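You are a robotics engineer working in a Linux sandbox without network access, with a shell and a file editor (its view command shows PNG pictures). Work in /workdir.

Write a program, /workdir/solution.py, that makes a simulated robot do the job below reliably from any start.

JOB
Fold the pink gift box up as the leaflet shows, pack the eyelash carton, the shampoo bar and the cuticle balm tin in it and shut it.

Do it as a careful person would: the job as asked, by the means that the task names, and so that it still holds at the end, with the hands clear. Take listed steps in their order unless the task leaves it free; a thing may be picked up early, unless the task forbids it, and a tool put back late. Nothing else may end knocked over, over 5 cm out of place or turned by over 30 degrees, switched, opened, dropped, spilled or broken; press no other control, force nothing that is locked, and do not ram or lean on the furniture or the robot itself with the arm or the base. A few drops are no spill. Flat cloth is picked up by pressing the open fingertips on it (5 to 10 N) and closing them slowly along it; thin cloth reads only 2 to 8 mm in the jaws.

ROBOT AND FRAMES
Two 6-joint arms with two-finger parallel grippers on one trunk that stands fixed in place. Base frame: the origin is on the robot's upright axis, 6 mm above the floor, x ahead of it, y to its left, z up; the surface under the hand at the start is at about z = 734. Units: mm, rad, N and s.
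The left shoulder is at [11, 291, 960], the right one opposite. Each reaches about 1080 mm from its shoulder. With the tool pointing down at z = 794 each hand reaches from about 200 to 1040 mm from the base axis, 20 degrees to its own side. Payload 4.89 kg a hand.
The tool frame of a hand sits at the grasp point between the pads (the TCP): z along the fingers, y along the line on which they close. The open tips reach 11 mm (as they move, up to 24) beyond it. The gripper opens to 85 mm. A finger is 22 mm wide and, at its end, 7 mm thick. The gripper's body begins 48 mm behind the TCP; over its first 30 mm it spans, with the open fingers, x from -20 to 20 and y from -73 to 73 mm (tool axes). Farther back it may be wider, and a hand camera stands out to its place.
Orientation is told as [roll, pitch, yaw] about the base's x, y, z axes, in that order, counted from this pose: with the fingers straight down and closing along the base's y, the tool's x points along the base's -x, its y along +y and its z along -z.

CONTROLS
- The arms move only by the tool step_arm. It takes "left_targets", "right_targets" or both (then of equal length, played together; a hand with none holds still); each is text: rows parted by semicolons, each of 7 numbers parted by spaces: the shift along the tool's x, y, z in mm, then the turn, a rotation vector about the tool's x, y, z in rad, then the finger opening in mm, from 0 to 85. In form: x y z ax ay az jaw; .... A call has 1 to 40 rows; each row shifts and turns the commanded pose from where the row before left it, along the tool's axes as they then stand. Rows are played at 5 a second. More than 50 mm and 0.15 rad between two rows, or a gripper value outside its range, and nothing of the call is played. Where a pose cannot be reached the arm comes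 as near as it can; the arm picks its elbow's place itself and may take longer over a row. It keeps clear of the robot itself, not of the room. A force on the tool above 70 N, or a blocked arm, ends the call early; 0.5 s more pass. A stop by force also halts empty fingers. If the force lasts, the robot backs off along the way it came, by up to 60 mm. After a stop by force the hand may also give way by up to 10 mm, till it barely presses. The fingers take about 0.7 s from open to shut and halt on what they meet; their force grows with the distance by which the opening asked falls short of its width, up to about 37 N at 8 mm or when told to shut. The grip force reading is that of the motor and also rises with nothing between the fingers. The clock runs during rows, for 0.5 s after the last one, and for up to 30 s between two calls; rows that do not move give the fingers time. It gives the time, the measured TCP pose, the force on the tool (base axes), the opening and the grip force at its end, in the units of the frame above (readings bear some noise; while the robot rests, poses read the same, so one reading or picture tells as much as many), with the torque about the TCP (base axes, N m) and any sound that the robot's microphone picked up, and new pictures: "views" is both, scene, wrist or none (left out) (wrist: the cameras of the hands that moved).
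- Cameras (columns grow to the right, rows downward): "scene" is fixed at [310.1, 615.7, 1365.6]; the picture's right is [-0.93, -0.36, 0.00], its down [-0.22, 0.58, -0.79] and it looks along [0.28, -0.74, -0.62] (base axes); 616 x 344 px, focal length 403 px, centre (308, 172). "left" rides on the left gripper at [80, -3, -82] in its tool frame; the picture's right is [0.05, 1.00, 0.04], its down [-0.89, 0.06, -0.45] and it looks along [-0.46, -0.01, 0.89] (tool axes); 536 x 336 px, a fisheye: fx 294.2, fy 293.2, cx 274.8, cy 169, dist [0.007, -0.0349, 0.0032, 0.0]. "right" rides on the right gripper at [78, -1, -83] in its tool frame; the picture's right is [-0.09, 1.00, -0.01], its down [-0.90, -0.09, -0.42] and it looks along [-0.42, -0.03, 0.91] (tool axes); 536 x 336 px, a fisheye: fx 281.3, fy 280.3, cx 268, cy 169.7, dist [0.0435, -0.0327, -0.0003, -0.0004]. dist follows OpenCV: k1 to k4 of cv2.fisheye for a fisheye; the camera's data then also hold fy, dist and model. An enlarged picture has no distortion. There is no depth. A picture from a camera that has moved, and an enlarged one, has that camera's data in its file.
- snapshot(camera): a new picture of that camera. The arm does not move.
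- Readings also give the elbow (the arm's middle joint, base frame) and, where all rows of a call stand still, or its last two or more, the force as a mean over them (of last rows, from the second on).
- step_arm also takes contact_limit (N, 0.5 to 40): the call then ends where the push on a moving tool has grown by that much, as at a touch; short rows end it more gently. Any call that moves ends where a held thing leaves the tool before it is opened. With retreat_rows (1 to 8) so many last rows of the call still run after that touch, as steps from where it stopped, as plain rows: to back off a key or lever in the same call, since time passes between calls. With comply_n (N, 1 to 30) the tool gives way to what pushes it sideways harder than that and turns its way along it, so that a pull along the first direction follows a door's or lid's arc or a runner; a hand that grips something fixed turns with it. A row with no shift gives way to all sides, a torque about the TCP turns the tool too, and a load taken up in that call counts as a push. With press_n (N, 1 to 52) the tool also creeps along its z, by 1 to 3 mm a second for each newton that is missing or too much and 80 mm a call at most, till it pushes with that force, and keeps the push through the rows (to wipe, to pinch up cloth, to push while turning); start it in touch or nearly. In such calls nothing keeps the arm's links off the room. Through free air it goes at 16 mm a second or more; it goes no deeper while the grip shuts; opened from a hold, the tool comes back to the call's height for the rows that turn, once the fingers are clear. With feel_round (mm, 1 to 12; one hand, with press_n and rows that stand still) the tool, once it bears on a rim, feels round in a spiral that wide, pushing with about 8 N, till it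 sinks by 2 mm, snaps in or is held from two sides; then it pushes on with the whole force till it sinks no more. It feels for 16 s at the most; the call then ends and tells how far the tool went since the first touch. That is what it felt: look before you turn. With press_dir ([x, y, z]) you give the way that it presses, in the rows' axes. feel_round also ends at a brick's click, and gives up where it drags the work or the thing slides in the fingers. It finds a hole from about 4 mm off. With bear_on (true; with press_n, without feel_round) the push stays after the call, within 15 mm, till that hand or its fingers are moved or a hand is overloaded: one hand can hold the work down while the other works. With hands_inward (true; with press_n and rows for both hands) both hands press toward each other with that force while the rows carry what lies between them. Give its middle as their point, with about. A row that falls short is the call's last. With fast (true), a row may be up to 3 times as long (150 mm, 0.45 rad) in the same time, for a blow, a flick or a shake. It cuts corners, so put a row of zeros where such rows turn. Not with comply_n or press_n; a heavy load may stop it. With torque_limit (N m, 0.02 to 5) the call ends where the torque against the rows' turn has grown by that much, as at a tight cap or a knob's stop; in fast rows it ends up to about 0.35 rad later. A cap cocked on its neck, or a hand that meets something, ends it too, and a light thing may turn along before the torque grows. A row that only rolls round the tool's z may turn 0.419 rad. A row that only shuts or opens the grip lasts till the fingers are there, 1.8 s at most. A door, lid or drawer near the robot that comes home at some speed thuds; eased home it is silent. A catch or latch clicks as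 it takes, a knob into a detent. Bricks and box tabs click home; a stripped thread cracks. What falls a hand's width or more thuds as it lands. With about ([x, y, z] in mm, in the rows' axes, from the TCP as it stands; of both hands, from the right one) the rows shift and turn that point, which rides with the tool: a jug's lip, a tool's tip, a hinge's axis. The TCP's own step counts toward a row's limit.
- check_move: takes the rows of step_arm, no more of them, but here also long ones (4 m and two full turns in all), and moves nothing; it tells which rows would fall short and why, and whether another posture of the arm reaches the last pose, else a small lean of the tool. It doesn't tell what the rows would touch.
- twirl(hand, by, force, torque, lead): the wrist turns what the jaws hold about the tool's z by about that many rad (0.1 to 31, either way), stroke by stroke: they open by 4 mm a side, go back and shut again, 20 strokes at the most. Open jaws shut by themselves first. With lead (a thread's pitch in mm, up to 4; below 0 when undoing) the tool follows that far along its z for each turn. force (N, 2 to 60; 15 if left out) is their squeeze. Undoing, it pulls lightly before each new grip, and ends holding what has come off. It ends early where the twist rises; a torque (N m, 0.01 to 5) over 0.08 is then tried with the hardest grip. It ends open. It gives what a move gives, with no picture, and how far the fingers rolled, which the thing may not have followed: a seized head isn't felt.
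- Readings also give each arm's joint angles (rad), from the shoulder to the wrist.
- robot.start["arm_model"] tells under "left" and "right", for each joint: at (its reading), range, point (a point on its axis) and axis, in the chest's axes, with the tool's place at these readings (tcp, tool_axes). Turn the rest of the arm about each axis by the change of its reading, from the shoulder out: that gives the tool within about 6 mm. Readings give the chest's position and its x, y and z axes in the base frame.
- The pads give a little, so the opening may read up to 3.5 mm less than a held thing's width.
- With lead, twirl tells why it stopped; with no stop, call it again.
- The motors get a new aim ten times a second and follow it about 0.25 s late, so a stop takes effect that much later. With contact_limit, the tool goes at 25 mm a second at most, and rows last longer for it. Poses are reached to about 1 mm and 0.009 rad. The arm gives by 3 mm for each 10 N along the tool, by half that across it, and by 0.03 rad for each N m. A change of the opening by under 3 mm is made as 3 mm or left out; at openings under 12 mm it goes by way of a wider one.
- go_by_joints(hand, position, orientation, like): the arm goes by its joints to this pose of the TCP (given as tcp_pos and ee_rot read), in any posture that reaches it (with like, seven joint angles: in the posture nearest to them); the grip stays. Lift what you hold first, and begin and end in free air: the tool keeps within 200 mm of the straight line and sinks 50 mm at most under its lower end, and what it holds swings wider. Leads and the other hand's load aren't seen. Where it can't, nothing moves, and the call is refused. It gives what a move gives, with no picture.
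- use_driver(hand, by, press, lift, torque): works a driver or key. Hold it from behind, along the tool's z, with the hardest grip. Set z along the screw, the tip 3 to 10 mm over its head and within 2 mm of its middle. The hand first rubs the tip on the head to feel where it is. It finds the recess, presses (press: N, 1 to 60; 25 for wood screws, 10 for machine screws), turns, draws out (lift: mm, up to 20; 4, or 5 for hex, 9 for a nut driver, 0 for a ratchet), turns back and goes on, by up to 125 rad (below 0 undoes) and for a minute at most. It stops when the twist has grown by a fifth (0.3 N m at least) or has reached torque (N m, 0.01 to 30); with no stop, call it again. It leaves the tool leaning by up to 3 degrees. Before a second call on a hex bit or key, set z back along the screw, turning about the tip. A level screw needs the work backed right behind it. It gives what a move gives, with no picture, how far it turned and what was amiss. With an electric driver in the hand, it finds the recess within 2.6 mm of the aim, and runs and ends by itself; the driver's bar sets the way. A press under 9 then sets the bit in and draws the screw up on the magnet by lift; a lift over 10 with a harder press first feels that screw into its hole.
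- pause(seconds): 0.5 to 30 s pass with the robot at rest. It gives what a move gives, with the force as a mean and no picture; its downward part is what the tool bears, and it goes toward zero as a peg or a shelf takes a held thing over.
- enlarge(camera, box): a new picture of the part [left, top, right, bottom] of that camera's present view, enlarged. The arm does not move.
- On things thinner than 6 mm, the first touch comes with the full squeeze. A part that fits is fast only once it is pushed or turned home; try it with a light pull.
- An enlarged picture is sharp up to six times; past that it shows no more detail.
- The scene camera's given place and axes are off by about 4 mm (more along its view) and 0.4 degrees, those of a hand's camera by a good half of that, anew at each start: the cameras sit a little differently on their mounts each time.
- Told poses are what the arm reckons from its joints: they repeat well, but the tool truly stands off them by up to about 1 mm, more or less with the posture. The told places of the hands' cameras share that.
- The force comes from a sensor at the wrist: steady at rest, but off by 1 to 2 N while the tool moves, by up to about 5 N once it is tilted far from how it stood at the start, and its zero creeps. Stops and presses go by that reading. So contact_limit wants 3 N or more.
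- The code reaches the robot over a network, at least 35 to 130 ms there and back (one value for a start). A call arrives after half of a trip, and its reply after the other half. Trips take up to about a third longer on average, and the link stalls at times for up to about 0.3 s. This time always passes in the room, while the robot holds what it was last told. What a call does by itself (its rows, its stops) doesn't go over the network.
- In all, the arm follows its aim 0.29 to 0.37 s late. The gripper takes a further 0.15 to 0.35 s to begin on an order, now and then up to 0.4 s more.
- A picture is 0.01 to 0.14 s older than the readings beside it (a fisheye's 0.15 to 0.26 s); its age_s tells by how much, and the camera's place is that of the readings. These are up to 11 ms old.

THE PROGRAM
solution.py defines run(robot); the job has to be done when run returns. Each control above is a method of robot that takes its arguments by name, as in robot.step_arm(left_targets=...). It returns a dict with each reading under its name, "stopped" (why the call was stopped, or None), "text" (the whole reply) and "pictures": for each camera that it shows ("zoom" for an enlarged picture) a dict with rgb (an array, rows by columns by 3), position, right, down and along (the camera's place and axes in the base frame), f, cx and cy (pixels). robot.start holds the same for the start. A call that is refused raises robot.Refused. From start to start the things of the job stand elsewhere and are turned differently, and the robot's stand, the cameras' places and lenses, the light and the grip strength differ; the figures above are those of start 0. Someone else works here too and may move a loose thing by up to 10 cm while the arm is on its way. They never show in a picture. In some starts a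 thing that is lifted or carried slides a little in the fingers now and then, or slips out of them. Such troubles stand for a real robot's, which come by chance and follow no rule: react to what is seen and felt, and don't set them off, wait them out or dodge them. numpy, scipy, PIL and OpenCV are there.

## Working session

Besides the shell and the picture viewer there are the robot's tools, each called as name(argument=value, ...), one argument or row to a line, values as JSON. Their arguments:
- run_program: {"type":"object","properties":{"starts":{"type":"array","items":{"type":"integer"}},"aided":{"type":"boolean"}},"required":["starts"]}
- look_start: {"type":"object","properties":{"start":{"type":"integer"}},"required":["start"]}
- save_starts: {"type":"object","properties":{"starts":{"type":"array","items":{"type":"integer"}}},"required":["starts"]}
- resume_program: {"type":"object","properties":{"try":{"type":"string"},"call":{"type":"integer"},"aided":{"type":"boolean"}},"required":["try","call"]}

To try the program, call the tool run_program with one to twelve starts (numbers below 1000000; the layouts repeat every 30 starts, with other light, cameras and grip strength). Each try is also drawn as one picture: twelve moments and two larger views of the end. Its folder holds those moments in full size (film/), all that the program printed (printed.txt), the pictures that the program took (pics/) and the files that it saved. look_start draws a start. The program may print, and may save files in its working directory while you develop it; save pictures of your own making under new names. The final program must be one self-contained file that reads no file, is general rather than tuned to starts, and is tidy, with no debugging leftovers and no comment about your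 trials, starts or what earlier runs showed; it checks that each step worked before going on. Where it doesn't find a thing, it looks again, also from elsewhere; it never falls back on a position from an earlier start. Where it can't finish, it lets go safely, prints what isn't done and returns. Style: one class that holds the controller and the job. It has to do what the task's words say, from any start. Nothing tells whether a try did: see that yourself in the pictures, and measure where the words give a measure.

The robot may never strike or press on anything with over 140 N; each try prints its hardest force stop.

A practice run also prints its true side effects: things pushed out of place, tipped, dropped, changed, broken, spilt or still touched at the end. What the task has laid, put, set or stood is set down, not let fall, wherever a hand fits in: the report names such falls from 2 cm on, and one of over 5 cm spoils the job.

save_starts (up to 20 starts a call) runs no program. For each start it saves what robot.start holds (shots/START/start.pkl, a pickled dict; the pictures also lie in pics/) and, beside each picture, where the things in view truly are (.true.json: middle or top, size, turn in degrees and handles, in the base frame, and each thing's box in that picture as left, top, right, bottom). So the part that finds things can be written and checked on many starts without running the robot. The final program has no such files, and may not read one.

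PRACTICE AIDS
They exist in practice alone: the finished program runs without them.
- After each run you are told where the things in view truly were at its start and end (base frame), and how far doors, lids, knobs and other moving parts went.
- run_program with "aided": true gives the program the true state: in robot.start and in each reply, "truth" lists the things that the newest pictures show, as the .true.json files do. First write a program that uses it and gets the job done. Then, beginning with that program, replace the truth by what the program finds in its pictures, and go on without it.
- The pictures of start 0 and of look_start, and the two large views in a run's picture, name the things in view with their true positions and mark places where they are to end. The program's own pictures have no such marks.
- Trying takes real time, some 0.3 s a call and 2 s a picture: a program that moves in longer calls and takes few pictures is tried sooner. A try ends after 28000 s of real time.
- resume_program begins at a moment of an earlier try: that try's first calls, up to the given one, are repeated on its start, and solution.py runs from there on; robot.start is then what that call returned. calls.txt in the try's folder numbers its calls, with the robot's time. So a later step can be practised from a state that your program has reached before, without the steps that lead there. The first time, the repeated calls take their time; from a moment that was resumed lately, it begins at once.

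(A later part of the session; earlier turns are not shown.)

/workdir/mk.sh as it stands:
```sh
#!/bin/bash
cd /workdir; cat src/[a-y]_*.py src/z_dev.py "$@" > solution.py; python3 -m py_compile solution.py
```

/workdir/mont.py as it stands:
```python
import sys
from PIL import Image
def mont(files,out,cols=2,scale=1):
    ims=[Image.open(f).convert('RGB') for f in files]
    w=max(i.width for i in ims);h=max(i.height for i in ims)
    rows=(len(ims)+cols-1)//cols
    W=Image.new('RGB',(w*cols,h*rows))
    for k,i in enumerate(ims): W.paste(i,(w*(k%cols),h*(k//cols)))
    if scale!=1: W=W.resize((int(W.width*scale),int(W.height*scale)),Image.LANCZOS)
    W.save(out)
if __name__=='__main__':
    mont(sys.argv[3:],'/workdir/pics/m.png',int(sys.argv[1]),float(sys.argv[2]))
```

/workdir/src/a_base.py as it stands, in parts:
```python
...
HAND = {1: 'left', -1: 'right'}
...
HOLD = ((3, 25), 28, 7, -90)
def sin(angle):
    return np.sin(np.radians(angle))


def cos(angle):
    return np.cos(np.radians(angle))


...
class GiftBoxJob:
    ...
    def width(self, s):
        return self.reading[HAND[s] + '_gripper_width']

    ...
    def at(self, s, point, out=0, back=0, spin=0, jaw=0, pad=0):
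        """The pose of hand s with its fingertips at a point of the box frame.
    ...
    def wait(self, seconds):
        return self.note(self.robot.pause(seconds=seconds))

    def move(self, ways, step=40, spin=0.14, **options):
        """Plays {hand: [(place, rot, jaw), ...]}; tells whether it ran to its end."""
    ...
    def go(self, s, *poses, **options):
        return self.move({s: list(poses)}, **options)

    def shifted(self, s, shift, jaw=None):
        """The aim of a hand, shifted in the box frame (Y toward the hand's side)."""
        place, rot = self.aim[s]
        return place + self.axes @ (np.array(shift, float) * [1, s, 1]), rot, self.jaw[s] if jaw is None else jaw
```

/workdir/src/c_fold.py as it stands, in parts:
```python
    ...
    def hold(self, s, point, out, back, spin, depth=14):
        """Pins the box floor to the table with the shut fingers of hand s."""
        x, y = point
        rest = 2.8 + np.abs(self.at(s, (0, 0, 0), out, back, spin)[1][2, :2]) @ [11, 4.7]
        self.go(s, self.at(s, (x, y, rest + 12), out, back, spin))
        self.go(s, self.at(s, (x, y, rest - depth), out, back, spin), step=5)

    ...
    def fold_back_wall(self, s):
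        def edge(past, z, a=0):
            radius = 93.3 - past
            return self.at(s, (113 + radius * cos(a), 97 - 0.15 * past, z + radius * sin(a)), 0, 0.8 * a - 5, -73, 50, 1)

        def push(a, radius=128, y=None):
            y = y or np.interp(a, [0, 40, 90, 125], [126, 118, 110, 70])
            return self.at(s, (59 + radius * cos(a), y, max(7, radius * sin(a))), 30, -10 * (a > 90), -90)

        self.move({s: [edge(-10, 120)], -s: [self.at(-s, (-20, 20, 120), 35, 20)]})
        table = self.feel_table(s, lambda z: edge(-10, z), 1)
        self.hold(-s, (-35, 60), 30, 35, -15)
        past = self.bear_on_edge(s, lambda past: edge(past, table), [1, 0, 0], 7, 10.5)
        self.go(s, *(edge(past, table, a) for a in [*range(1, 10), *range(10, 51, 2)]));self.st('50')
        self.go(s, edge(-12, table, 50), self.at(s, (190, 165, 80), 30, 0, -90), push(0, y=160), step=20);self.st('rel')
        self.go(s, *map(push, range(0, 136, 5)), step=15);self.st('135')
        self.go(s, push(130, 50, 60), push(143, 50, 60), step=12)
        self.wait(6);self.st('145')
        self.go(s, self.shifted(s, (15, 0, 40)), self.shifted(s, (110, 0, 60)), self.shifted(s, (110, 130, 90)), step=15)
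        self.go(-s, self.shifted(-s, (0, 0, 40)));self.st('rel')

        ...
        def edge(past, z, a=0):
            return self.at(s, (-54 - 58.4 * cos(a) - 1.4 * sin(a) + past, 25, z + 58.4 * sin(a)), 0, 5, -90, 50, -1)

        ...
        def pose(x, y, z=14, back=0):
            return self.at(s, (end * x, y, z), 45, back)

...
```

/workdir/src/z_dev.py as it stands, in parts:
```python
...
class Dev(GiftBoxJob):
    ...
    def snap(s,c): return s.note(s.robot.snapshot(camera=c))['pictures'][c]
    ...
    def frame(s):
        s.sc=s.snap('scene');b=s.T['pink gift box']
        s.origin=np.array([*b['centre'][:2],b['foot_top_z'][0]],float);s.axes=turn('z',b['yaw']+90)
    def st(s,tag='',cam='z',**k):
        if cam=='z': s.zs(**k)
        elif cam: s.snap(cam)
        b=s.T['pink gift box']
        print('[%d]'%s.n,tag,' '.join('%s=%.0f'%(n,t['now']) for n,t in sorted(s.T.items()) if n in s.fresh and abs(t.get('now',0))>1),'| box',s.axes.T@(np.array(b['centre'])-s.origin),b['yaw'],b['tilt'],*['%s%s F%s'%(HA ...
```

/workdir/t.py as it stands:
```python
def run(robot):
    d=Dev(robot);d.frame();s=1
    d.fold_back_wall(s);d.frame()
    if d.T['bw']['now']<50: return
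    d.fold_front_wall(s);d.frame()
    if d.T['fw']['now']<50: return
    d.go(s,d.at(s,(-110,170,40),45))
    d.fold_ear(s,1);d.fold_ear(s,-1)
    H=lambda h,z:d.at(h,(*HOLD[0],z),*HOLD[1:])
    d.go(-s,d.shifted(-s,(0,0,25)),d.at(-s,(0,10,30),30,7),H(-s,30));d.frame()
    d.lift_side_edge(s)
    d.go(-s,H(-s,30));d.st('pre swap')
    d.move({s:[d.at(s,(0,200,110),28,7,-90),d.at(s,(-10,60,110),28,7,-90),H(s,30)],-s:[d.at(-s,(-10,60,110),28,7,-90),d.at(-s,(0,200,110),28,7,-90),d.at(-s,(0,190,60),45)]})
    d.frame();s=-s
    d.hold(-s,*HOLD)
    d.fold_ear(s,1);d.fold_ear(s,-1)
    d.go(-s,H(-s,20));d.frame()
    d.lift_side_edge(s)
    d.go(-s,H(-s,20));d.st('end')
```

run_program(
  starts=[10],
  aided=true,
)

```text
start 10: the program ran to its end; ended at 44 s after 20 calls; force stops 0; side effects: none; picture: runs/022_start10/film.png
truly, at the start (base frame, mm): pink gift box middle [668.0, 1.0, 742.0], turned -84.0 degrees; eyelash carton middle [547.0, -307.0, 754.0], turned -86.0 degrees; pink gift box inside top [672.0, 2.0, 743.0], turned -84.0 degrees; shampoo bar middle [642.0, -318.0, 756.0], turned -88.0 degrees; cuticle balm tin middle [708.0, -327.0, 756.0], turned 59.0 degrees; gift goods board middle [640.0, -314.0, 744.0], turned 95.0 degrees; pink gift box left wall top middle [653.0, 156.0, 742.0], turned to 0.0 degrees (shut 90.0, open 0.0); pink gift box left inner wall middle [650.0, 189.0, 742.0], turned to 0.0 degrees (shut 90.0, open 0.0); pink gift box left outer wall middle [656.0, 124.0, 742.0], turned to -0.0 degrees (shut 90.0, open 0.0); pink gift box left front ear middle [575.0, 106.0, 742.0], turned to -0.0 degrees (shut 90.0, open 0.0); pink gift box left back ear middle [739.0, 122.0, 742.0], turned to 0.0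 degrees (shut 90.0, open 0.0); pink gift box left lid wing middle [823.0, 120.0, 742.0], turned to 0.0 degrees (shut 90.0, open 0.0); pink gift box front wall middle [585.0, -7.0, 742.0], turned to 0.0 degrees (shut 90.0, open 0.0); pink gift box right inner wall middle [686.0, -186.0, 742.0], turned to 0.0 degrees (shut 90.0, open 0.0); pink gift box back wall middle [751.0, 9.0, 742.0], turned to -0.0 degrees (shut 90.0, open 0.0); pink gift box right wall top middle [683.0, -154.0, 742.0], turned to 0.0 degrees (shut 90.0, open 0.0)
truly, at the end (base frame, mm): pink gift box middle [672.0, -2.0, 742.0], turned -88.0 degrees; eyelash carton middle [547.0, -307.0, 754.0], turned -86.0 degrees; pink gift box inside top [676.0, -2.0, 743.0], turned -88.0 degrees; shampoo bar middle [642.0, -318.0, 756.0], turned -88.0 degrees; cuticle balm tin middle [708.0, -327.0, 756.0], turned 59.0 degrees; pink gift box right front ear middle [595.0, -119.0, 743.0], turned to 0.0 degrees (shut 90.0, open 0.0); pink gift box right outer wall middle [677.0, -125.0, 742.0], turned to 0.3 degrees (shut 90.0, open 0.0); pink gift box front wall middle [589.0, -5.0, 743.0], turned to 1.3 degrees (shut 90.0, open 0.0); pink gift box right wall top middle [679.0, -157.0, 742.0], turned to -0.0 degrees (shut 90.0, open 0.0); pink gift box right inner wall middle [680.0, -190.0, 742.0], turned to -0.0 degrees (shut 90.0, open 0.0); pink gift box right back ear middle [759.0, -112.0, 742.0], turned to 0.0 degrees (shut 90.0, open 0.0); pink gift box back wall middle [756.0, 2.0, 742.0], turned to -0.0 degrees (shut 90.0, open 0.0); pink gift box left lid wing middle [830.0, 108.0, 762.0], turned to 14.8 degrees (shut 90.0, open 0.0); pink gift box left back ear middle [750.0, 115.0, 742.0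], turned to 0.0 degrees (shut 90.0, open 0.0); pink gift box left inner wall middle [664.0, 186.0, 742.0], turned to -0.0 degrees (shut 90.0, open 0.0); pink gift box left wall top middle [666.0, 154.0, 742.0], turned to -0.0 degrees (shut 90.0, open 0.0)
truly, parts that move: pink gift box left wall top turns from 90 (shut) to 0 (open) degrees: 0 at the start, 0 to 0 on the way, -0 at the end; pink gift box left inner wall turns from 90 (shut) to 0 (open) degrees: 0 at the start, 0 to 0 on the way, -0 at the end; pink gift box left outer wall turns from 90 (shut) to 0 (open) degrees: -0 at the start, -0 to 0.1 on the way, 0.1 at the end; pink gift box left front ear turns from 90 (shut) to 0 (open) degrees: -0 at the start, -0 to -0 on the way, 0 at the end; pink gift box left back ear turns from 90 (shut) to 0 (open) degrees: 0 at the start, 0 to 0 on the way, 0 at the end; pink gift box left lid wing turns from 90 (shut) to 0 (open) degrees: 0 at the start, 0 to 14.8 on the way, 14.8 at the end; pink gift box front wall turns from 90 (shut) to 0 (open) degrees: 0 at the start, 0 to 1.3 on the way, 1.3 at the end; pink gift box right inner wall turns from 90 (shut) to 0 (open) degrees: 0 at the start, 0 to 0 on the way, -0 at the end
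   table 1.121952575375644
   past 7.0 miss -0.3 0.14993144936697655 [10.8  4.7  0.3]
[9] 50 l=48 llw=4 | box [-2.   0.2  2. ] -84.0 0 l[151.6  92.3  55.4] F[9.7 6.  4.5]
[11] rel l=16 | box [-2.   0.2  2. ] -84.0 0 l[186.1 159.9   8.6] F[ 2.5 -0.5  0.6]
[13] 135 fw=1 | box [ 4.7 -3.5  2. ] -88.0 0 l[-32.4  70.4  92.5] F[2.2 0.1 0.5]
[16] 145 fw=1 | box [ 4.7 -3.5  2. ] -88.0 0 l[18.3 60.7 32. ] F[2.  0.1 0.4]
[19] rel fw=1 llw=15 | box [ 3.7 -3.4  2. ] -88.0 0 l[129.3 189.4 121.1] F[ 1.5 -0.1  0.1] r[-35.3  59.9  37. ] F[0.8 1.3 1.3]
```

```bash
cd /workdir && python3 - <<'EOF'
p='src/c_fold.py';t=open(p).read()
a=t.index("        def push(a, radius=128");b=t.index("        self.move({s: [edge(-10, 120)]")
t=t[:a]+'''        def fork(a, away=0):
            radius = np.interp(a, [0, 30, 60], [142, 135, 130]) + away
            return self.at(s, (54 + radius * cos(a), 100, max(6, radius * sin(a))), 8, -20, -80, 85, 1)

        def push(a):
            return self.at(s, (59 + 50 * cos(a), 35, 5 + 50 * sin(a)), 30, -10, -90)

'''+t[b:]
a=t.index("        self.go(s, edge(-12, table, 50)");b=t.index("        self.go(-s, self.shifted(-s, (0, 0, 40)))")
t=t[:a]+'''        self.go(s, edge(-12, table, 50), fork(25, 35), fork(0, 20), step=20);self.st('rel')
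        self.go(s, *map(fork, range(0, 126, 5)), step=12);self.st('125')
        self.go(s, fork(110, 5), fork(100, 45), self.at(s, (60, 200, 180), 8, -20, -80, 85, 1), step=20);self.st('rel')
        self.go(s, self.at(s, (165, 170, 100), 30, -10, -90), self.at(s, (165, 35, 50), 30, -10, -90))
        self.go(s, *map(push, range(80, 141, 10)), push(145), step=12)
        self.wait(6);self.st('145')
        self.go(s, *map(push, range(130, 79, -10)), self.at(s, (140, 35, 60), 30, -10, -90), step=15)
        self.go(s, self.at(s, (140, 190, 110), 30, 0, -90))
'''+t[b:]
open(p,'w').write(t)
EOF
./mk.sh t.py
```

```text
(no output)
```

run_program(
  starts=[10],
  aided=true,
)

```text
start 10: the program ran to its end; ended at 211 s after 100 calls; force stops 0; side effects: the hand isn't clear of gift box; picture: runs/023_start10/film.png
truly, at the start (base frame, mm): pink gift box middle [668.0, 1.0, 742.0], turned -84.0 degrees; eyelash carton middle [547.0, -307.0, 754.0], turned -86.0 degrees; pink gift box inside top [672.0, 2.0, 743.0], turned -84.0 degrees; shampoo bar middle [642.0, -318.0, 756.0], turned -88.0 degrees; cuticle balm tin middle [708.0, -327.0, 756.0], turned 59.0 degrees; gift goods board middle [640.0, -314.0, 744.0], turned 95.0 degrees; pink gift box left wall top middle [653.0, 156.0, 742.0], turned to 0.0 degrees (shut 90.0, open 0.0); pink gift box left inner wall middle [650.0, 189.0, 742.0], turned to 0.0 degrees (shut 90.0, open 0.0); pink gift box left outer wall middle [656.0, 124.0, 742.0], turned to -0.0 degrees (shut 90.0, open 0.0); pink gift box left front ear middle [575.0, 106.0, 742.0], turned to -0.0 degrees (shut 90.0, open 0.0); pink gift box left back ear middle [739.0, 122.0, 742.0], turned to 0.0 degrees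 (shut 90.0, open 0.0); pink gift box left lid wing middle [823.0, 120.0, 742.0], turned to 0.0 degrees (shut 90.0, open 0.0); pink gift box front wall middle [585.0, -7.0, 742.0], turned to 0.0 degrees (shut 90.0, open 0.0); pink gift box right inner wall middle [686.0, -186.0, 742.0], turned to 0.0 degrees (shut 90.0, open 0.0); pink gift box back wall middle [751.0, 9.0, 742.0], turned to -0.0 degrees (shut 90.0, open 0.0); pink gift box right wall top middle [683.0, -154.0, 742.0], turned to 0.0 degrees (shut 90.0, open 0.0)
truly, at the end (base frame, mm): pink gift box middle [672.0, 1.0, 742.0], turned -84.0 degrees; eyelash carton middle [547.0, -307.0, 754.0], turned -86.0 degrees; pink gift box inside top [676.0, 1.0, 743.0], turned -84.0 degrees; shampoo bar middle [642.0, -318.0, 756.0], turned -88.0 degrees; cuticle balm tin middle [708.0, -327.0, 756.0], turned 59.0 degrees; pink gift box left back ear middle [699.0, 96.0, 774.0], turned to 85.8 degrees (shut 90.0, open 0.0); pink gift box left front ear middle [626.0, 87.0, 774.0], turned to 86.9 degrees (shut 90.0, open 0.0); pink gift box back wall middle [732.0, 7.0, 771.0], turned to 78.2 degrees (shut 90.0, open 0.0); pink gift box front wall middle [612.0, -6.0, 770.0], turned to 77.6 degrees (shut 90.0, open 0.0); pink gift box right inner wall middle [691.0, -186.0, 748.0], turned to 12.9 degrees (shut 90.0, open 0.0); pink gift box right wall top middle [688.0, -154.0, 742.0], turned to -0.5 degrees (shut 90.0, open 0.0); pink gift box left outer wall middle [659.0, 123.0, 742.0], turned to 0.3 degrees (shut 90.0, open 0.0); pink gift box lid middle [734.0, 7.0, 852.0], turned to 15.9 degrees (shut 90.0, open 0.0); pink gift box left lid wing middle [722.0, 110.0, 852.0], turned to 1.4 degrees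 (shut 90.0, open 0.0); pink gift box right outer wall middle [685.0, -122.0, 742.0], turned to 0.2 degrees (shut 90.0, open 0.0); pink gift box left wall top middle [656.0, 156.0, 742.0], turned to -0.3 degrees (shut 90.0, open 0.0)
truly, parts that move: pink gift box left wall top turns from 90 (shut) to 0 (open) degrees: 0 at the start, -0.3 to 8.8 on the way, -0.3 at the end; pink gift box left inner wall turns from 90 (shut) to 0 (open) degrees: 0 at the start, 0 to 37.4 on the way, 13.9 at the end; pink gift box left outer wall turns from 90 (shut) to 0 (open) degrees: -0 at the start, -0 to 0.3 on the way, 0.3 at the end; pink gift box left front ear turns from 90 (shut) to 0 (open) degrees: -0 at the start, -9.8 to 148.7 on the way, 86.9 at the end; pink gift box left back ear turns from 90 (shut) to 0 (open) degrees: 0 at the start, -10.9 to 146.1 on the way, 85.8 at the end; pink gift box left lid wing turns from 90 (shut) to 0 (open) degrees: 0 at the start, 0 to 8.6 on the way, 1.4 at the end; pink gift box front wall turns from 90 (shut) to 0 (open) degrees: 0 at the start, 0 to 139.5 on the way, 77.6 at the end; pink gift box right inner wall turns from 90 (shut) to 0 (open) degrees: 0 at the start, 0 to 35.6 on the way, 12.9 at the end
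 0
[19] 145 bw=140 l=7 lbe=-11 llw=1 rbe=-11 | box [0. 0. 2.] -85.0 0 l[20.6 35.6 38.5] F[8.1 1.4 7.5]
[23] rel bw=82 l=18 llw=1 | box [0. 0. 2.] -85.0 0 l[141.  189.8 110.4] F[ 2.7 -0.2  0.4] r[-34.7  60.1  37.1] F[1.  0.9 0.7]
   table 0.6156206168377595
   past 10.0 miss -0.1 -0.05458190380393235 [-14.1   1.6   4.7]
[32] 48 bw=74 fw=47 l=18 | box [ 4.  -0.3  2. ] -85.0 0 l[-63.3  25.4  45.4] F[-9.5  1.2  4. ]
[36] 145 bw=74 fw=140 l=18 lfe=-10 llw=1 rfe=-10 | box [ 5.  -0.4  2. ] -85.0 0 l[-26.8  55.7  32.7] F[-2.8 -0.2  6.8]
[38] rel bw=74 fw=82 l=18 | box [ 5.  -0.4  2. ] -85.0 0 l[-110.4   54.8   40.2] F[ 2.3 -0.   0.4]
[45] ear150 bw=74 fw=82 l=18 lbe=146 llw=1 | box [0. 0. 2.] -85.0 0 l[23.6 58.6 14.2] F[ 4.1 -0.7  0.4]
[47] rel bw=74 fw=82 l=18 lbe=86 llw=1 | box [0. 0. 2.] -85.0 0 l[ 23.3 160.7  25. ] F[ 4.1 -1.1 -0.4]
[52] ear150 bw=74 fw=79 l=18 lbe=86 lfe=148 llw=1 | box [0. 0. 2.] -85.0 0 l[-23.8  59.   14.3] F[ 3.9 -0.   0.3]
[54] rel bw=74 fw=78 l=18 lbe=86 lfe=87 | box [0. 0. 2.] -85.0 0 l[-24.9 161.4  25.4] F[ 3.9 -1.2 -0.4]
   table 0.8075092304890179
   past 7.0 miss -2.0 0.048398660819930495 [-1.  13.   2.5]
[64] 60 bw=74 fw=78 lbe=86 lfe=87 liw=37 llw=1 lwt=9 | box [-0.1 -1.   2. ] -85.0 0 l[  0.4 170.7  43.9] F[-1.  11.7  9.5]
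[66] rel bw=74 fw=78 l=18 liw=14 | box [-0.1 -1.   2. ] -85.0 0 l[  0.5 206.7  57.3] F[ 0.1 -0.   0.1]
[68] pre swap bw=74 fw=78 l=18 liw=14 llw=1 | box [-0.1 -1.   2. ] -85.0 0 l[  1.1 206.7  56.7] F[-0.2 -0.2  0.6] r[ 2.8 24.6 29.9] F[-0.3  0.4  0.4]
[77] ear150 bw=79 fw=78 l=16 lbe=86 lfe=87 rbe=144 rlw=3 | box [2.1 0.8 2. ] -84.0 0 r[23.9 57.4 14. ] F[0.3 0.2 0.3]
[79] rel bw=78 fw=78 lbe=86 lfe=87 rbe=85 rlw=3 | box [2.1 0.8 2. ] -84.0 0 r[ 23.9 158.6  25. ] F[-0.1 -0.2  0. ]
[84] ear150 bw=78 fw=78 l=16 lbe=86 lfe=87 rbe=85 rfe=154 | box [2.1 0.8 2. ] -84.0 0 r[-23.6  57.3  14.2] F[ 0.7 -0.9  0.2]
[86] rel bw=78 fw=78 l=16 lbe=86 lfe=87 rbe=85 rfe=90 | box [2.1 0.8 2. ] -84.0 0 r[-23.8 159.3  24.7] F[0.1 0.1 0.2]
   table 0.12273620269650108
   past 7.0 miss -0.8 -0.24530498475810458 [  0.1 -11.8   1.2]
[96] 60 bw=78 fw=78 lbe=86 lfe=87 rbe=85 rfe=90 riw=36 rlw=3 rwt=10 | box [0. 0. 2.] -84.0 0 r[  0.6 172.3  43.3] F[ -3.6 -11.    8.1]
[98] rel bw=78 fw=78 l=16 lbe=86 lfe=87 llw=1 riw=13 | box [0. 0. 2.] -84.0 0 r[  0.3 207.9  57.8] F[-0.6  0.1 -0.1]
[100] end bw=78 fw=78 l=16 lbe=86 lfe=87 llw=1 riw=13 | box [0.1 1.  2. ] -84.0 0 l[ 3.3 25.4 19.4] F[ 2.5 -1.  -0.1] r[  0.4 207.9  57.8] F[-0.7  0.4  0.3]
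```

```bash
cd /workdir
cat >> src/c_fold.py <<'EOF'
    def raise_side(self, s):
        def fork(a, away=0):
            radius = np.interp(a, [0, 30, 60], [118, 111, 106]) + away
            return self.at(s, (0, 93.2 + radius * cos(a), max(4, radius * sin(a))), 20, 0, 0, 50, 1)

        self.go(s, fork(20, 30), fork(0, 18), step=20)
        self.go(s, *map(fork, range(0, 106, 5)), step=10);self.st('105')
        self.go(s, *map(fork, range(100, 49, -10)), fork(50, 60), step=20);self.st('rel')

    def roll_side(self, s):
        def inner(y, z, out=0, jaw=70):
            return self.at(s, (-3, y, z), out, 5, 0, jaw, -1)

        self.go(s, inner(215, 110, 30, 0), inner(200, 60, 30, 0))
        self.go(s, inner(150, 85, 25, 0), inner(110, 98, 15, 0), step=12);self.st('up')
        self.go(s, inner(85, 98, 10, 30), inner(65, 88, 5, 50), step=6);self.st('45')
        self.go(s, inner(52, 75), inner(48, 60), step=6);self.st('90')
        self.go(s, inner(50, 45), inner(58, 28), step=6);self.st('135')
        self.go(s, inner(68, 20, 0, 44), step=6);self.st('44')
        for jaw in (30, 20, 15, 12, 8):
            self.go(s, inner(89.8 - jaw / 2, 15, 0, jaw));self.st('j%d w%.1f f%.1f'%(jaw,self.width(s),self.reading[HAND[s]+'_finger_force']))
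        self.go(s, inner(89.8 - 20, 15, 0, 40));self.st('open')

EOF
cat > t.py <<'EOF'
def run(robot):
    d=Dev(robot);d.frame();s=-1;d.jaw[1]=0
    d.hold(-s,*HOLD)
    d.raise_side(s);d.roll_side(s)
EOF
./mk.sh t.py
```

```text
(no output)
```

resume_program(
  try="023_start10",
  call=100,
  aided=true,
)

```text
start 10: the program ran to its end; ended at 248 s after 31 calls; force stops 0; side effects: gift box is still touched; gift box right inner is still touched; picture: runs/024_start10/film.png
truly, at the start (base frame, mm): pink gift box middle [668.0, 1.0, 742.0], turned -84.0 degrees; eyelash carton middle [547.0, -307.0, 754.0], turned -86.0 degrees; pink gift box inside top [672.0, 2.0, 743.0], turned -84.0 degrees; shampoo bar middle [642.0, -318.0, 756.0], turned -88.0 degrees; cuticle balm tin middle [708.0, -327.0, 756.0], turned 59.0 degrees; gift goods board middle [640.0, -314.0, 744.0], turned 95.0 degrees; pink gift box left wall top middle [653.0, 156.0, 742.0], turned to 0.0 degrees (shut 90.0, open 0.0); pink gift box left inner wall middle [650.0, 189.0, 742.0], turned to 0.0 degrees (shut 90.0, open 0.0); pink gift box left outer wall middle [656.0, 124.0, 742.0], turned to -0.0 degrees (shut 90.0, open 0.0); pink gift box left front ear middle [575.0, 106.0, 742.0], turned to -0.0 degrees (shut 90.0, open 0.0); pink gift box left back ear middle [739.0, 122.0, 742.0], turned to 0.0 degrees (shut 90.0, open 0.0); pink gift box left lid wing middle [823.0, 120.0, 742.0], turned to 0.0 degrees (shut 90.0, open 0.0); pink gift box front wall middle [585.0, -7.0, 742.0], turned to 0.0 degrees (shut 90.0, open 0.0); pink gift box right inner wall middle [686.0, -186.0, 742.0], turned to 0.0 degrees (shut 90.0, open 0.0); pink gift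 box back wall middle [751.0, 9.0, 742.0], turned to -0.0 degrees (shut 90.0, open 0.0); pink gift box right wall top middle [683.0, -154.0, 742.0], turned to 0.0 degrees (shut 90.0, open 0.0)
truly, at the end (base frame, mm): pink gift box middle [672.0, 0.0, 742.0], turned -84.0 degrees; eyelash carton middle [547.0, -307.0, 754.0], turned -86.0 degrees; pink gift box inside top [676.0, 0.0, 743.0], turned -84.0 degrees; shampoo bar middle [642.0, -318.0, 756.0], turned -88.0 degrees; cuticle balm tin middle [708.0, -327.0, 756.0], turned 59.0 degrees; pink gift box right outer wall middle [682.0, -93.0, 772.0], turned to 89.2 degrees (shut 90.0, open 0.0); pink gift box right inner wall middle [681.0, -78.0, 779.0], turned to 109.6 degrees (shut 90.0, open 0.0); pink gift box right wall top middle [682.0, -91.0, 803.0], turned to 48.7 degrees (shut 90.0, open 0.0); pink gift box right front ear middle [646.0, -94.0, 774.0], turned to 89.3 degrees (shut 90.0, open 0.0); pink gift box right back ear middle [717.0, -86.0, 774.0], turned to 89.3 degrees (shut 90.0, open 0.0); pink gift box left front ear middle [628.0, 87.0, 774.0], turned to 86.9 degrees (shut 90.0, open 0.0); pink gift box left back ear middle [698.0, 95.0, 774.0], turned to 85.7 degrees (shut 90.0, open 0.0); pink gift box front wall middle [614.0, -6.0, 771.0], turned to 80.0 degrees (shut 90.0, open 0.0); pink gift box back wall middle [731.0, 6.0, 771.0], turned to 80.1 degrees (shut 90.0, open 0.0); pink gift box left outer wall middle [660.0, 122.0, 742.0], turned to 0.3 degrees (shut 90.0, open 0.0); pink gift box right lid wing middle [740.0, -97.0, 853.0], turned to 3.4 degrees (shut 90.0, open 0.0)
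truly, parts that move: pink gift box left wall top turns from 90 (shut) to 0 (open) degrees: 0 at the start, -0.3 to 8.8 on the way, -0.3 at the end; pink gift box left inner wall turns from 90 (shut) to 0 (open) degrees: 0 at the start, 0 to 37.4 on the way, 13.9 at the end; pink gift box left outer wall turns from 90 (shut) to 0 (open) degrees: -0 at the start, -0 to 0.3 on the way, 0.3 at the end; pink gift box left front ear turns from 90 (shut) to 0 (open) degrees: -0 at the start, -9.8 to 148.7 on the way, 86.9 at the end; pink gift box left back ear turns from 90 (shut) to 0 (open) degrees: 0 at the start, -10.9 to 146.1 on the way, 85.7 at the end; pink gift box left lid wing turns from 90 (shut) to 0 (open) degrees: 0 at the start, 0 to 8.6 on the way, 1.4 at the end; pink gift box front wall turns from 90 (shut) to 0 (open) degrees: 0 at the start, 0 to 139.5 on the way, 80 at the end; pink gift box right inner wall turns from 90 (shut) to 0 (open) degrees: 0 at the start, 0 to 121.3 on the way, 109.6 at the end
[6] 105 bw=78 fw=78 l=16 lbe=86 lfe=87 riw=26 rlw=3 row=91 rwt=10 | box [-0.1 -1.   2. ] -84.0 0 r[  0.4  42.3 111.2] F[-0.6 -2.1  0.6]
[8] rel bw=78 fw=78 l=16 lbe=86 lfe=87 llw=1 riw=15 rlw=3 rwt=1 | box [-0.1 -1.   2. ] -84.0 0 r[  0.3 177.1 137. ] F[-0.5  0.1  0.2]
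[11] up bw=78 fw=78 lbe=86 lfe=87 rbe=87 rfe=90 riw=16 rlw=3 row=80 rwt=3 | box [-0.1 -1.   2. ] -84.0 0 r[ -2.6 109.6  98.1] F[-0.4 -1.3  0.2]
[13] 45 bw=78 fw=78 lbe=86 lfe=87 rbe=94 rfe=94 riw=38 rlw=3 row=91 rwt=18 | box [-0.1 -1.   2. ] -84.0 0 r[-2.8 89.6 86.8] F[-0.  -1.1  2.6]
[15] 90 bw=78 fw=78 lbe=86 lfe=87 rbe=102 rfe=101 riw=45 rlw=3 row=93 rwt=51 | box [-0.1 -1.   2. ] -84.0 0 r[-2.5 82.5 59.9] F[-1.2 -0.5  2.5]
[17] 135 bw=78 fw=78 lbe=86 lfe=87 rbe=98 rfe=98 riw=78 rlw=3 row=92 rwt=61 | box [-0.1 -1.   2. ] -84.0 0 r[-2.6 92.1 28.8] F[-0.7  0.9  2.4]
[19] 44 bw=78 fw=78 lbe=86 lfe=87 rbe=94 rfe=94 riw=97 rlw=3 row=91 rwt=57 | box [-0.1 -1.   2. ] -84.0 0 r[-2.3 88.8 21.1] F[-0.9  2.7  3.4]
[21] j30 w31.2 f2.6 bw=78 fw=78 lbe=86 lfe=87 rbe=89 rfe=89 riw=106 rlw=3 row=89 rwt=55 | box [-0.1 -1.   2. ] -84.0 0 r[-2.8 87.3 15.8] F[-0.8  4.8  3.3]
[23] j20 w20.9 f5.1 bw=78 fw=78 lbe=86 lfe=87 rbe=89 rfe=89 riw=111 rlw=3 row=90 rwt=54 | box [-0.1 -1.   2. ] -84.0 0 r[-2.7 86.4 14.2] F[1.  7.6 0. ]
[25] j15 w17.6 f8.6 bw=79 fw=79 lbe=86 lfe=87 rbe=89 rfe=89 riw=114 rlw=3 row=90 rwt=55 | box [-0.1 -1.   2. ] -84.0 0 r[-2.5 88.2 14.4] F[-0.9  3.5  0.5]
[27] j12 w13.2 f6.4 bw=80 fw=80 lbe=86 lfe=87 rbe=90 rfe=90 riw=121 rlw=3 row=90 rwt=53 | box [-0.1 -1.   2. ] -84.0 0 r[-2.5 89.8 15.1] F[-3.9 -2.2  2. ]
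[29] j8 w10.4 f9.8 bw=80 fw=80 lbe=86 lfe=87 rbe=90 rfe=90 riw=121 rlw=3 row=90 rwt=57 | box [-0.1 -1.   2. ] -84.0 0 r[-2.6 91.2 14.9] F[-0.6 -4.7  1.3]
[31] open bw=80 fw=80 lbe=86 lfe=87 rbe=89 rfe=89 riw=110 rlw=3 row=89 rwt=49 | box [-0.1 -1.   2. ] -84.0 0 r[-2.2 88.9 15.1] F[-0.5  1.1  0.8]
```

```bash
cd /workdir && r=runs/024_start10/pics; f=($(ls $r/*zoom.png)); python3 mont.py 2 1 ${f[3]} ${f[4]} ${f[-2]} ${f[-1]}; tail -2 runs/024_start10/calls.txt
```

```text
130 248.1 s step_arm
131 248.1 s enlarge
```

View /workdir/pics/m.png

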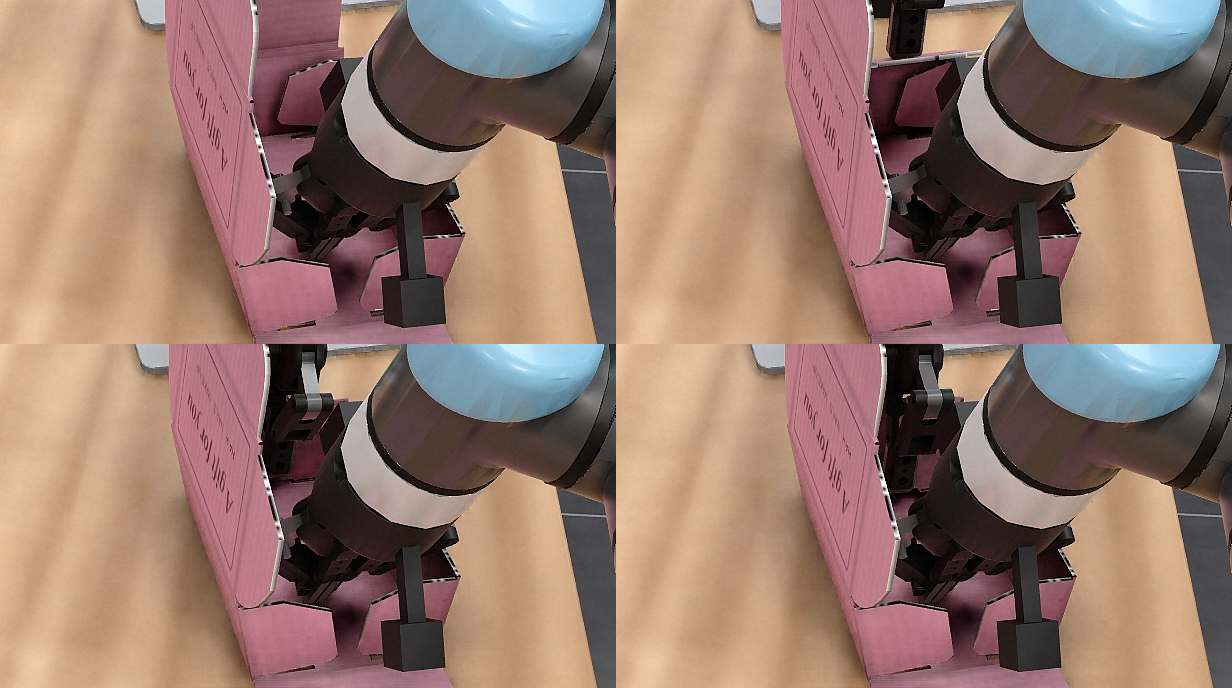

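```bash
cd /workdir && cat > t.py <<'EOF'
def run(robot):
    d=self=Dev(robot);d.frame();s=-1;d.jaw[1]=0
    def inner(z, jaw,out=0): return self.at(s, (-3, 90, z), out, 5, 0, jaw)
    for z,jaw in((30,30),(30,8),(25,8),(20,8),(20,0),(15,0),(10,0),(10,40)):
        d.go(s,inner(z,jaw),inner(z,jaw),step=3);self.st('z%d j%d w%.1f f%.1f'%(z,jaw,self.width(s),self.reading[HAND[s]+'_finger_force']))
    d.snap('right');print(d.reading['text'][-300:])
EOF
python3 - <<'EOF'
p='/workdir/src/z_dev.py';t=open(p).read()
t=t.replace("""        b=s.T['pink gift box']
        print('[%d]'%s.n,tag,' '.join('%s=%.0f'%(n,t['now']) for n,t in sorted(s.T.items()) if n in s.fresh and abs(t.get('now',0))>1),""","""        b=s.T['pink gift box'];old=getattr(s,'old',{});new={n:t['now'] for n,t in sorted(s.T.items()) if 'now' in t and abs(t['now']-old.get(n,0))>1};s.old={**old,**new}
        print('[%d]'%s.n,tag,' '.join('%s=%.0f'%q for q in new.items()),""")
open(p,'w').write(t)
EOF
./mk.sh t.py
```

```text
(no output)
```

resume_program(
  try="024_start10",
  call=120,
  aided=true,
)

```text
start 10: the program ran to its end; ended at 251 s after 18 calls; force stops 0; side effects: gift box is still touched; gift box right inner is still touched; picture: runs/025_start10/film.png
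truly, at the start (base frame, mm): pink gift box middle [668.0, 1.0, 742.0], turned -84.0 degrees; eyelash carton middle [547.0, -307.0, 754.0], turned -86.0 degrees; pink gift box inside top [672.0, 2.0, 743.0], turned -84.0 degrees; shampoo bar middle [642.0, -318.0, 756.0], turned -88.0 degrees; cuticle balm tin middle [708.0, -327.0, 756.0], turned 59.0 degrees; gift goods board middle [640.0, -314.0, 744.0], turned 95.0 degrees; pink gift box left wall top middle [653.0, 156.0, 742.0], turned to 0.0 degrees (shut 90.0, open 0.0); pink gift box left inner wall middle [650.0, 189.0, 742.0], turned to 0.0 degrees (shut 90.0, open 0.0); pink gift box left outer wall middle [656.0, 124.0, 742.0], turned to -0.0 degrees (shut 90.0, open 0.0); pink gift box left front ear middle [575.0, 106.0, 742.0], turned to -0.0 degrees (shut 90.0, open 0.0); pink gift box left back ear middle [739.0, 122.0, 742.0], turned to 0.0 degrees (shut 90.0, open 0.0); pink gift box left lid wing middle [823.0, 120.0, 742.0], turned to 0.0 degrees (shut 90.0, open 0.0); pink gift box front wall middle [585.0, -7.0, 742.0], turned to 0.0 degrees (shut 90.0, open 0.0); pink gift box right inner wall middle [686.0, -186.0, 742.0], turned to 0.0 degrees (shut 90.0, open 0.0); pink gift box back wall middle [751.0, 9.0, 742.0], turned to -0.0 degrees (shut 90.0, open 0.0); pink gift box right wall top middle [683.0, -154.0, 742.0], turned to 0.0 degrees (shut 90.0, open 0.0)
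truly, at the end (base frame, mm): pink gift box middle [673.0, -2.0, 742.0], turned -84.0 degrees; eyelash carton middle [547.0, -307.0, 754.0], turned -86.0 degrees; pink gift box inside top [677.0, -1.0, 743.0], turned -84.0 degrees; shampoo bar middle [642.0, -318.0, 756.0], turned -88.0 degrees; cuticle balm tin middle [708.0, -327.0, 756.0], turned 59.0 degrees; pink gift box right outer wall middle [683.0, -95.0, 772.0], turned to 89.5 degrees (shut 90.0, open 0.0); pink gift box right inner wall middle [681.0, -81.0, 778.0], turned to 112.8 degrees (shut 90.0, open 0.0); pink gift box right front ear middle [647.0, -95.0, 774.0], turned to 89.4 degrees (shut 90.0, open 0.0); pink gift box right wall top middle [682.0, -92.0, 803.0], turned to 49.7 degrees (shut 90.0, open 0.0); pink gift box right back ear middle [717.0, -88.0, 774.0], turned to 89.4 degrees (shut 90.0, open 0.0); pink gift box left front ear middle [628.0, 85.0, 774.0], turned to 86.9 degrees (shut 90.0, open 0.0); pink gift box left back ear middle [698.0, 93.0, 774.0], turned to 85.7 degrees (shut 90.0, open 0.0); pink gift box front wall middle [614.0, -8.0, 771.0], turned to 80.4 degrees (shut 90.0, open 0.0); pink gift box back wall middle [731.0, 5.0, 771.0], turned to 80.4 degrees (shut 90.0, open 0.0); pink gift box left outer wall middle [659.0, 121.0, 742.0], turned to 0.3 degrees (shut 90.0, open 0.0); pink gift box right lid wing middle [740.0, -99.0, 853.0], turned to 3.4 degrees (shut 90.0, open 0.0)
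truly, parts that move: pink gift box left wall top turns from 90 (shut) to 0 (open) degrees: 0 at the start, -0.3 to 0 on the way, -0.3 at the end; pink gift box left inner wall turns from 90 (shut) to 0 (open) degrees: 0 at the start, 0 to 0 on the way, 0 at the end; pink gift box left outer wall turns from 90 (shut) to 0 (open) degrees: -0 at the start, -0 to 0.3 on the way, 0.3 at the end; pink gift box left front ear turns from 90 (shut) to 0 (open) degrees: -0 at the start, -0 to 86.9 on the way, 86.9 at the end; pink gift box left back ear turns from 90 (shut) to 0 (open) degrees: 0 at the start, 0 to 85.8 on the way, 85.7 at the end; pink gift box left lid wing turns from 90 (shut) to 0 (open) degrees: 0 at the start, 0 to 1.4 on the way, 1.4 at the end; pink gift box front wall turns from 90 (shut) to 0 (open) degrees: 0 at the start, 0 to 80.4 on the way, 80.4 at the end; pink gift box right inner wall turns from 90 (shut) to 0 (open) degrees: 0 at the start, 0 to 122 on the way, 112.8 at the end
[3] z30 j30 w31.2 f1.9 bw=78 fw=78 lbe=86 lfe=87 rbe=89 rfe=89 riw=109 rlw=3 row=89 rwt=52 | box [0. 0. 2.] -84.0 0 r[-3.3 90.2 28.4] F[ 0.3  4.7 -1. ]
[5] z30 j8 w15.5 f19.1 riw=116 rwt=53 | box [-0.2 -2.   2. ] -84.0 0 r[-3.3 89.6 28.2] F[0.5 7.9 0.1]
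[7] z25 j8 w11.2 f15.1 bw=79 fw=79 riw=122 row=90 | box [-0.2 -2.   2. ] -84.0 0 r[-3.1 91.4 27.2] F[-3.3  1.5  6.6]
[9] z20 j8 w10.4 f13.3 rwt=55 | box [ 0.8 -2.1  2. ] -84.0 0 r[-2.8 91.6 26.6] F[-5.8 -1.3 14.8]
[11] z20 j0 w9.2 f27.5 rwt=58 | box [ 0.8 -2.1  2. ] -84.0 0 r[-2.4 92.2 25.4] F[-4.1 -1.7 13.4]
[13] z15 j0 w9.2 f27.0 riw=121 | box [ 0.8 -2.1  2. ] -84.0 0
[15] z10 j0 w9.2 f27.9 fw=80 rwt=60 | box [ 0.8 -2.1  2. ] -84.0 0
[17] z10 j40 w40.0 f0.4 riw=113 rwt=50 | box [ 0.8 -2.1  2. ] -84.0 0 r[-2.7 91.9  9.1] F[-0.2  1.2  0.4]
taken
```

```bash
cd /workdir && cat > t.py <<'EOF'
def run(robot):
    d=self=Dev(robot);d.frame();s=-1;d.jaw[1]=0
    def inner(z, jaw,out=0): return self.at(s, (-3, 90, z), out, 5, 0, jaw)
    def sq(*L):
        for z,jaw in L:
            d.go(s,inner(z,jaw),inner(z,jaw),step=3);self.st('z%d j%d w%.1f f%.1f'%(z,jaw,self.width(s),self.reading[HAND[s]+'_finger_force']))
    sq((18,30),(18,8))
    h=-s;A=lambda p,*a:d.at(h,p,*a)
    d.go(h,A((3,25,30),28,7,-90),A((-15,25,85),28,7,-90),A((-95,0,85),35,15,-90),A((-85,-20,45),35,15,-90));d.st('pre')
    d.go(h,A((-59,-20,45),35,15,-90),step=4);d.st('front')
    d.go(h,A((-85,-20,45),35,15,-90),A((-85,170,85),35,0,-90),A((140,170,85),35,-20,-90),A((110,-10,45),35,-25,-90));d.st('rel')
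    d.go(h,A((59,-10,45),35,-25,-90),step=4);d.st('back')
    d.go(h,A((110,-10,45),35,-25,-90));d.st('rel')
    sq((18,0),(12,0),(12,40))
EOF
./mk.sh t.py
```

```text
(no output)
```

resume_program(
  try="024_start10",
  call=120,
  aided=true,
)

```text
start 10: the program ran to its end; ended at 262 s after 21 calls; force stops 0; side effects: gift box right inner is still touched; gift box right side is still touched; picture: runs/026_start10/film.png
truly, at the start (base frame, mm): pink gift box middle [668.0, 1.0, 742.0], turned -84.0 degrees; eyelash carton middle [547.0, -307.0, 754.0], turned -86.0 degrees; pink gift box inside top [672.0, 2.0, 743.0], turned -84.0 degrees; shampoo bar middle [642.0, -318.0, 756.0], turned -88.0 degrees; cuticle balm tin middle [708.0, -327.0, 756.0], turned 59.0 degrees; gift goods board middle [640.0, -314.0, 744.0], turned 95.0 degrees; pink gift box left wall top middle [653.0, 156.0, 742.0], turned to 0.0 degrees (shut 90.0, open 0.0); pink gift box left inner wall middle [650.0, 189.0, 742.0], turned to 0.0 degrees (shut 90.0, open 0.0); pink gift box left outer wall middle [656.0, 124.0, 742.0], turned to -0.0 degrees (shut 90.0, open 0.0); pink gift box left front ear middle [575.0, 106.0, 742.0], turned to -0.0 degrees (shut 90.0, open 0.0); pink gift box left back ear middle [739.0, 122.0, 742.0], turned to 0.0 degrees (shut 90.0, open 0.0); pink gift box left lid wing middle [823.0, 120.0, 742.0], turned to 0.0 degrees (shut 90.0, open 0.0); pink gift box front wall middle [585.0, -7.0, 742.0], turned to 0.0 degrees (shut 90.0, open 0.0); pink gift box right inner wall middle [686.0, -186.0, 742.0], turned to 0.0 degrees (shut 90.0, open 0.0); pink gift box back wall middle [751.0, 9.0, 742.0], turned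 to -0.0 degrees (shut 90.0, open 0.0); pink gift box right wall top middle [683.0, -154.0, 742.0], turned to 0.0 degrees (shut 90.0, open 0.0)
truly, at the end (base frame, mm): pink gift box middle [674.0, -14.0, 742.0], turned -83.0 degrees; eyelash carton middle [547.0, -307.0, 754.0], turned -86.0 degrees; pink gift box inside top [678.0, -14.0, 743.0], turned -83.0 degrees; shampoo bar middle [642.0, -318.0, 756.0], turned -88.0 degrees; cuticle balm tin middle [708.0, -327.0, 756.0], turned 59.0 degrees; pink gift box right inner wall middle [682.0, -88.0, 782.0], turned to 101.2 degrees (shut 90.0, open 0.0); pink gift box right outer wall middle [685.0, -108.0, 772.0], turned to 87.9 degrees (shut 90.0, open 0.0); pink gift box right front ear middle [649.0, -108.0, 773.0], turned to 89.0 degrees (shut 90.0, open 0.0); pink gift box right wall top middle [685.0, -107.0, 803.0], turned to 45.7 degrees (shut 90.0, open 0.0); pink gift box back wall middle [732.0, -7.0, 771.0], turned to 80.8 degrees (shut 90.0, open 0.0); pink gift box lid middle [726.0, -8.0, 851.0], turned to 21.1 degrees (shut 90.0, open 0.0); pink gift box front wall middle [616.0, -21.0, 771.0], turned to 80.8 degrees (shut 90.0, open 0.0); pink gift box left back ear middle [698.0, 81.0, 773.0], turned to 85.6 degrees (shut 90.0, open 0.0); pink gift box left lid wing middle [714.0, 95.0, 852.0], turned to 1.3 degrees (shut 90.0, open 0.0); pink gift box tuck flap middle [710.0, -10.0, 928.0], turned to -0.0 degrees (shut 90.0, open 0.0); pink gift box left outer wall middle [660.0, 108.0, 742.0], turned to 0.0 degrees (shut 90.0, open 0.0)
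truly, parts that move: pink gift box left wall top turns from 90 (shut) to 0 (open) degrees: 0 at the start, 0 to 0 on the way, 0 at the end; pink gift box left inner wall turns from 90 (shut) to 0 (open) degrees: 0 at the start, 0 to 0 on the way, 0 at the end; pink gift box left outer wall turns from 90 (shut) to 0 (open) degrees: -0 at the start, -0 to 0.3 on the way, 0 at the end; pink gift box left front ear turns from 90 (shut) to 0 (open) degrees: -0 at the start, -0 to 86.9 on the way, 86.8 at the end; pink gift box left back ear turns from 90 (shut) to 0 (open) degrees: 0 at the start, 0 to 85.8 on the way, 85.6 at the end; pink gift box left lid wing turns from 90 (shut) to 0 (open) degrees: 0 at the start, 0 to 1.3 on the way, 1.3 at the end; pink gift box front wall turns from 90 (shut) to 0 (open) degrees: 0 at the start, 0 to 80.8 on the way, 80.8 at the end; pink gift box right inner wall turns from 90 (shut) to 0 (open) degrees: 0 at the start, 0 to 122.4 on the way, 101.2 at the end
[3] z18 j30 w31.6 f3.5 bw=78 fw=78 l=16 lbe=86 lfe=87 rfe=89 riw=110 rlw=3 row=89 rwt=54 | box [0. 0. 2.] -84.0 0 r[-3.1 89.1 16. ] F[ 1.2  8.4 -1.7]
[5] z18 j8 w12.0 f16.2 riw=122 | box [ 0.7 -3.1  2. ] -84.0 0 r[-3.4 92.1 16.6] F[-3.1  0.3 -0.2]
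[7] pre bw=80 fw=80 row=90 rwt=55 | box [ 1.8 -2.2  2. ] -84.0 0 l[-85.1 -20.4  32.7] F[ 3.5 -1.   0.4] r[-2.1 92.2 16.5] F[-1.1  0.9 -0.2]
[9] front riw=121 rwt=58 | box [12.6 -4.3  3. ] -89.0 1 l[-61.  -19.2  32.6] F[-3.   1.7  1.6] r[ 0.2 93.6 17.5] F[ 5.3 -2.5  0.3]
[11] rel llw=1 riw=120 rwt=60 | box [ 2.9 -1.3  2. ] -84.0 0 l[110.5  -9.9  31.2] F[ 1.2  0.2 -0.2] r[-2.2 92.  16.5] F[-0.1  0.1 -0.1]
[13] back bw=81 fw=81 l=22 | box [-8.3 -2.1  3. ] -78.0 1 l[60.9 -7.6 32.1] F[7.6 4.2 0. ] r[-3.7 92.7 16.7] F[-6.  -3.4  1.1]
[15] rel  | box [ 1.9 -1.2  2. ] -84.0 1 l[108.6 -10.8  31. ] F[ 0.9  0.1 -0.3] r[-2.2 92.2 16.5] F[-0.7  0.1 -0.1]
[17] z18 j0 w9.2 f30.5  | box [ 1.9 -1.2  2. ] -84.0 1 l[108.6 -10.8  30.9] F[ 0.7 -0.1 -0.5] r[-2.3 92.2 16.8] F[-1.   0.2  0.2]
[19] z12 j0 w9.2 f30.6  | box [ 1.9 -1.2  2. ] -84.0 0 l[108.5 -10.8  31.1] F[ 1.1  0.1 -0.2] r[-2.  91.9 16.1] F[ 0.3 -0.4 10.5]
[21] z12 j40 w40.5 f0.8 riw=101 row=88 rwt=46 | box [  0.5 -14.1   2. ] -83.0 0 l[108.6 -10.8  30.9] F[ 0.9  0.  -0.3] r[-3.2 91.7 11.5] F[-1.   0.1  0.1]
```

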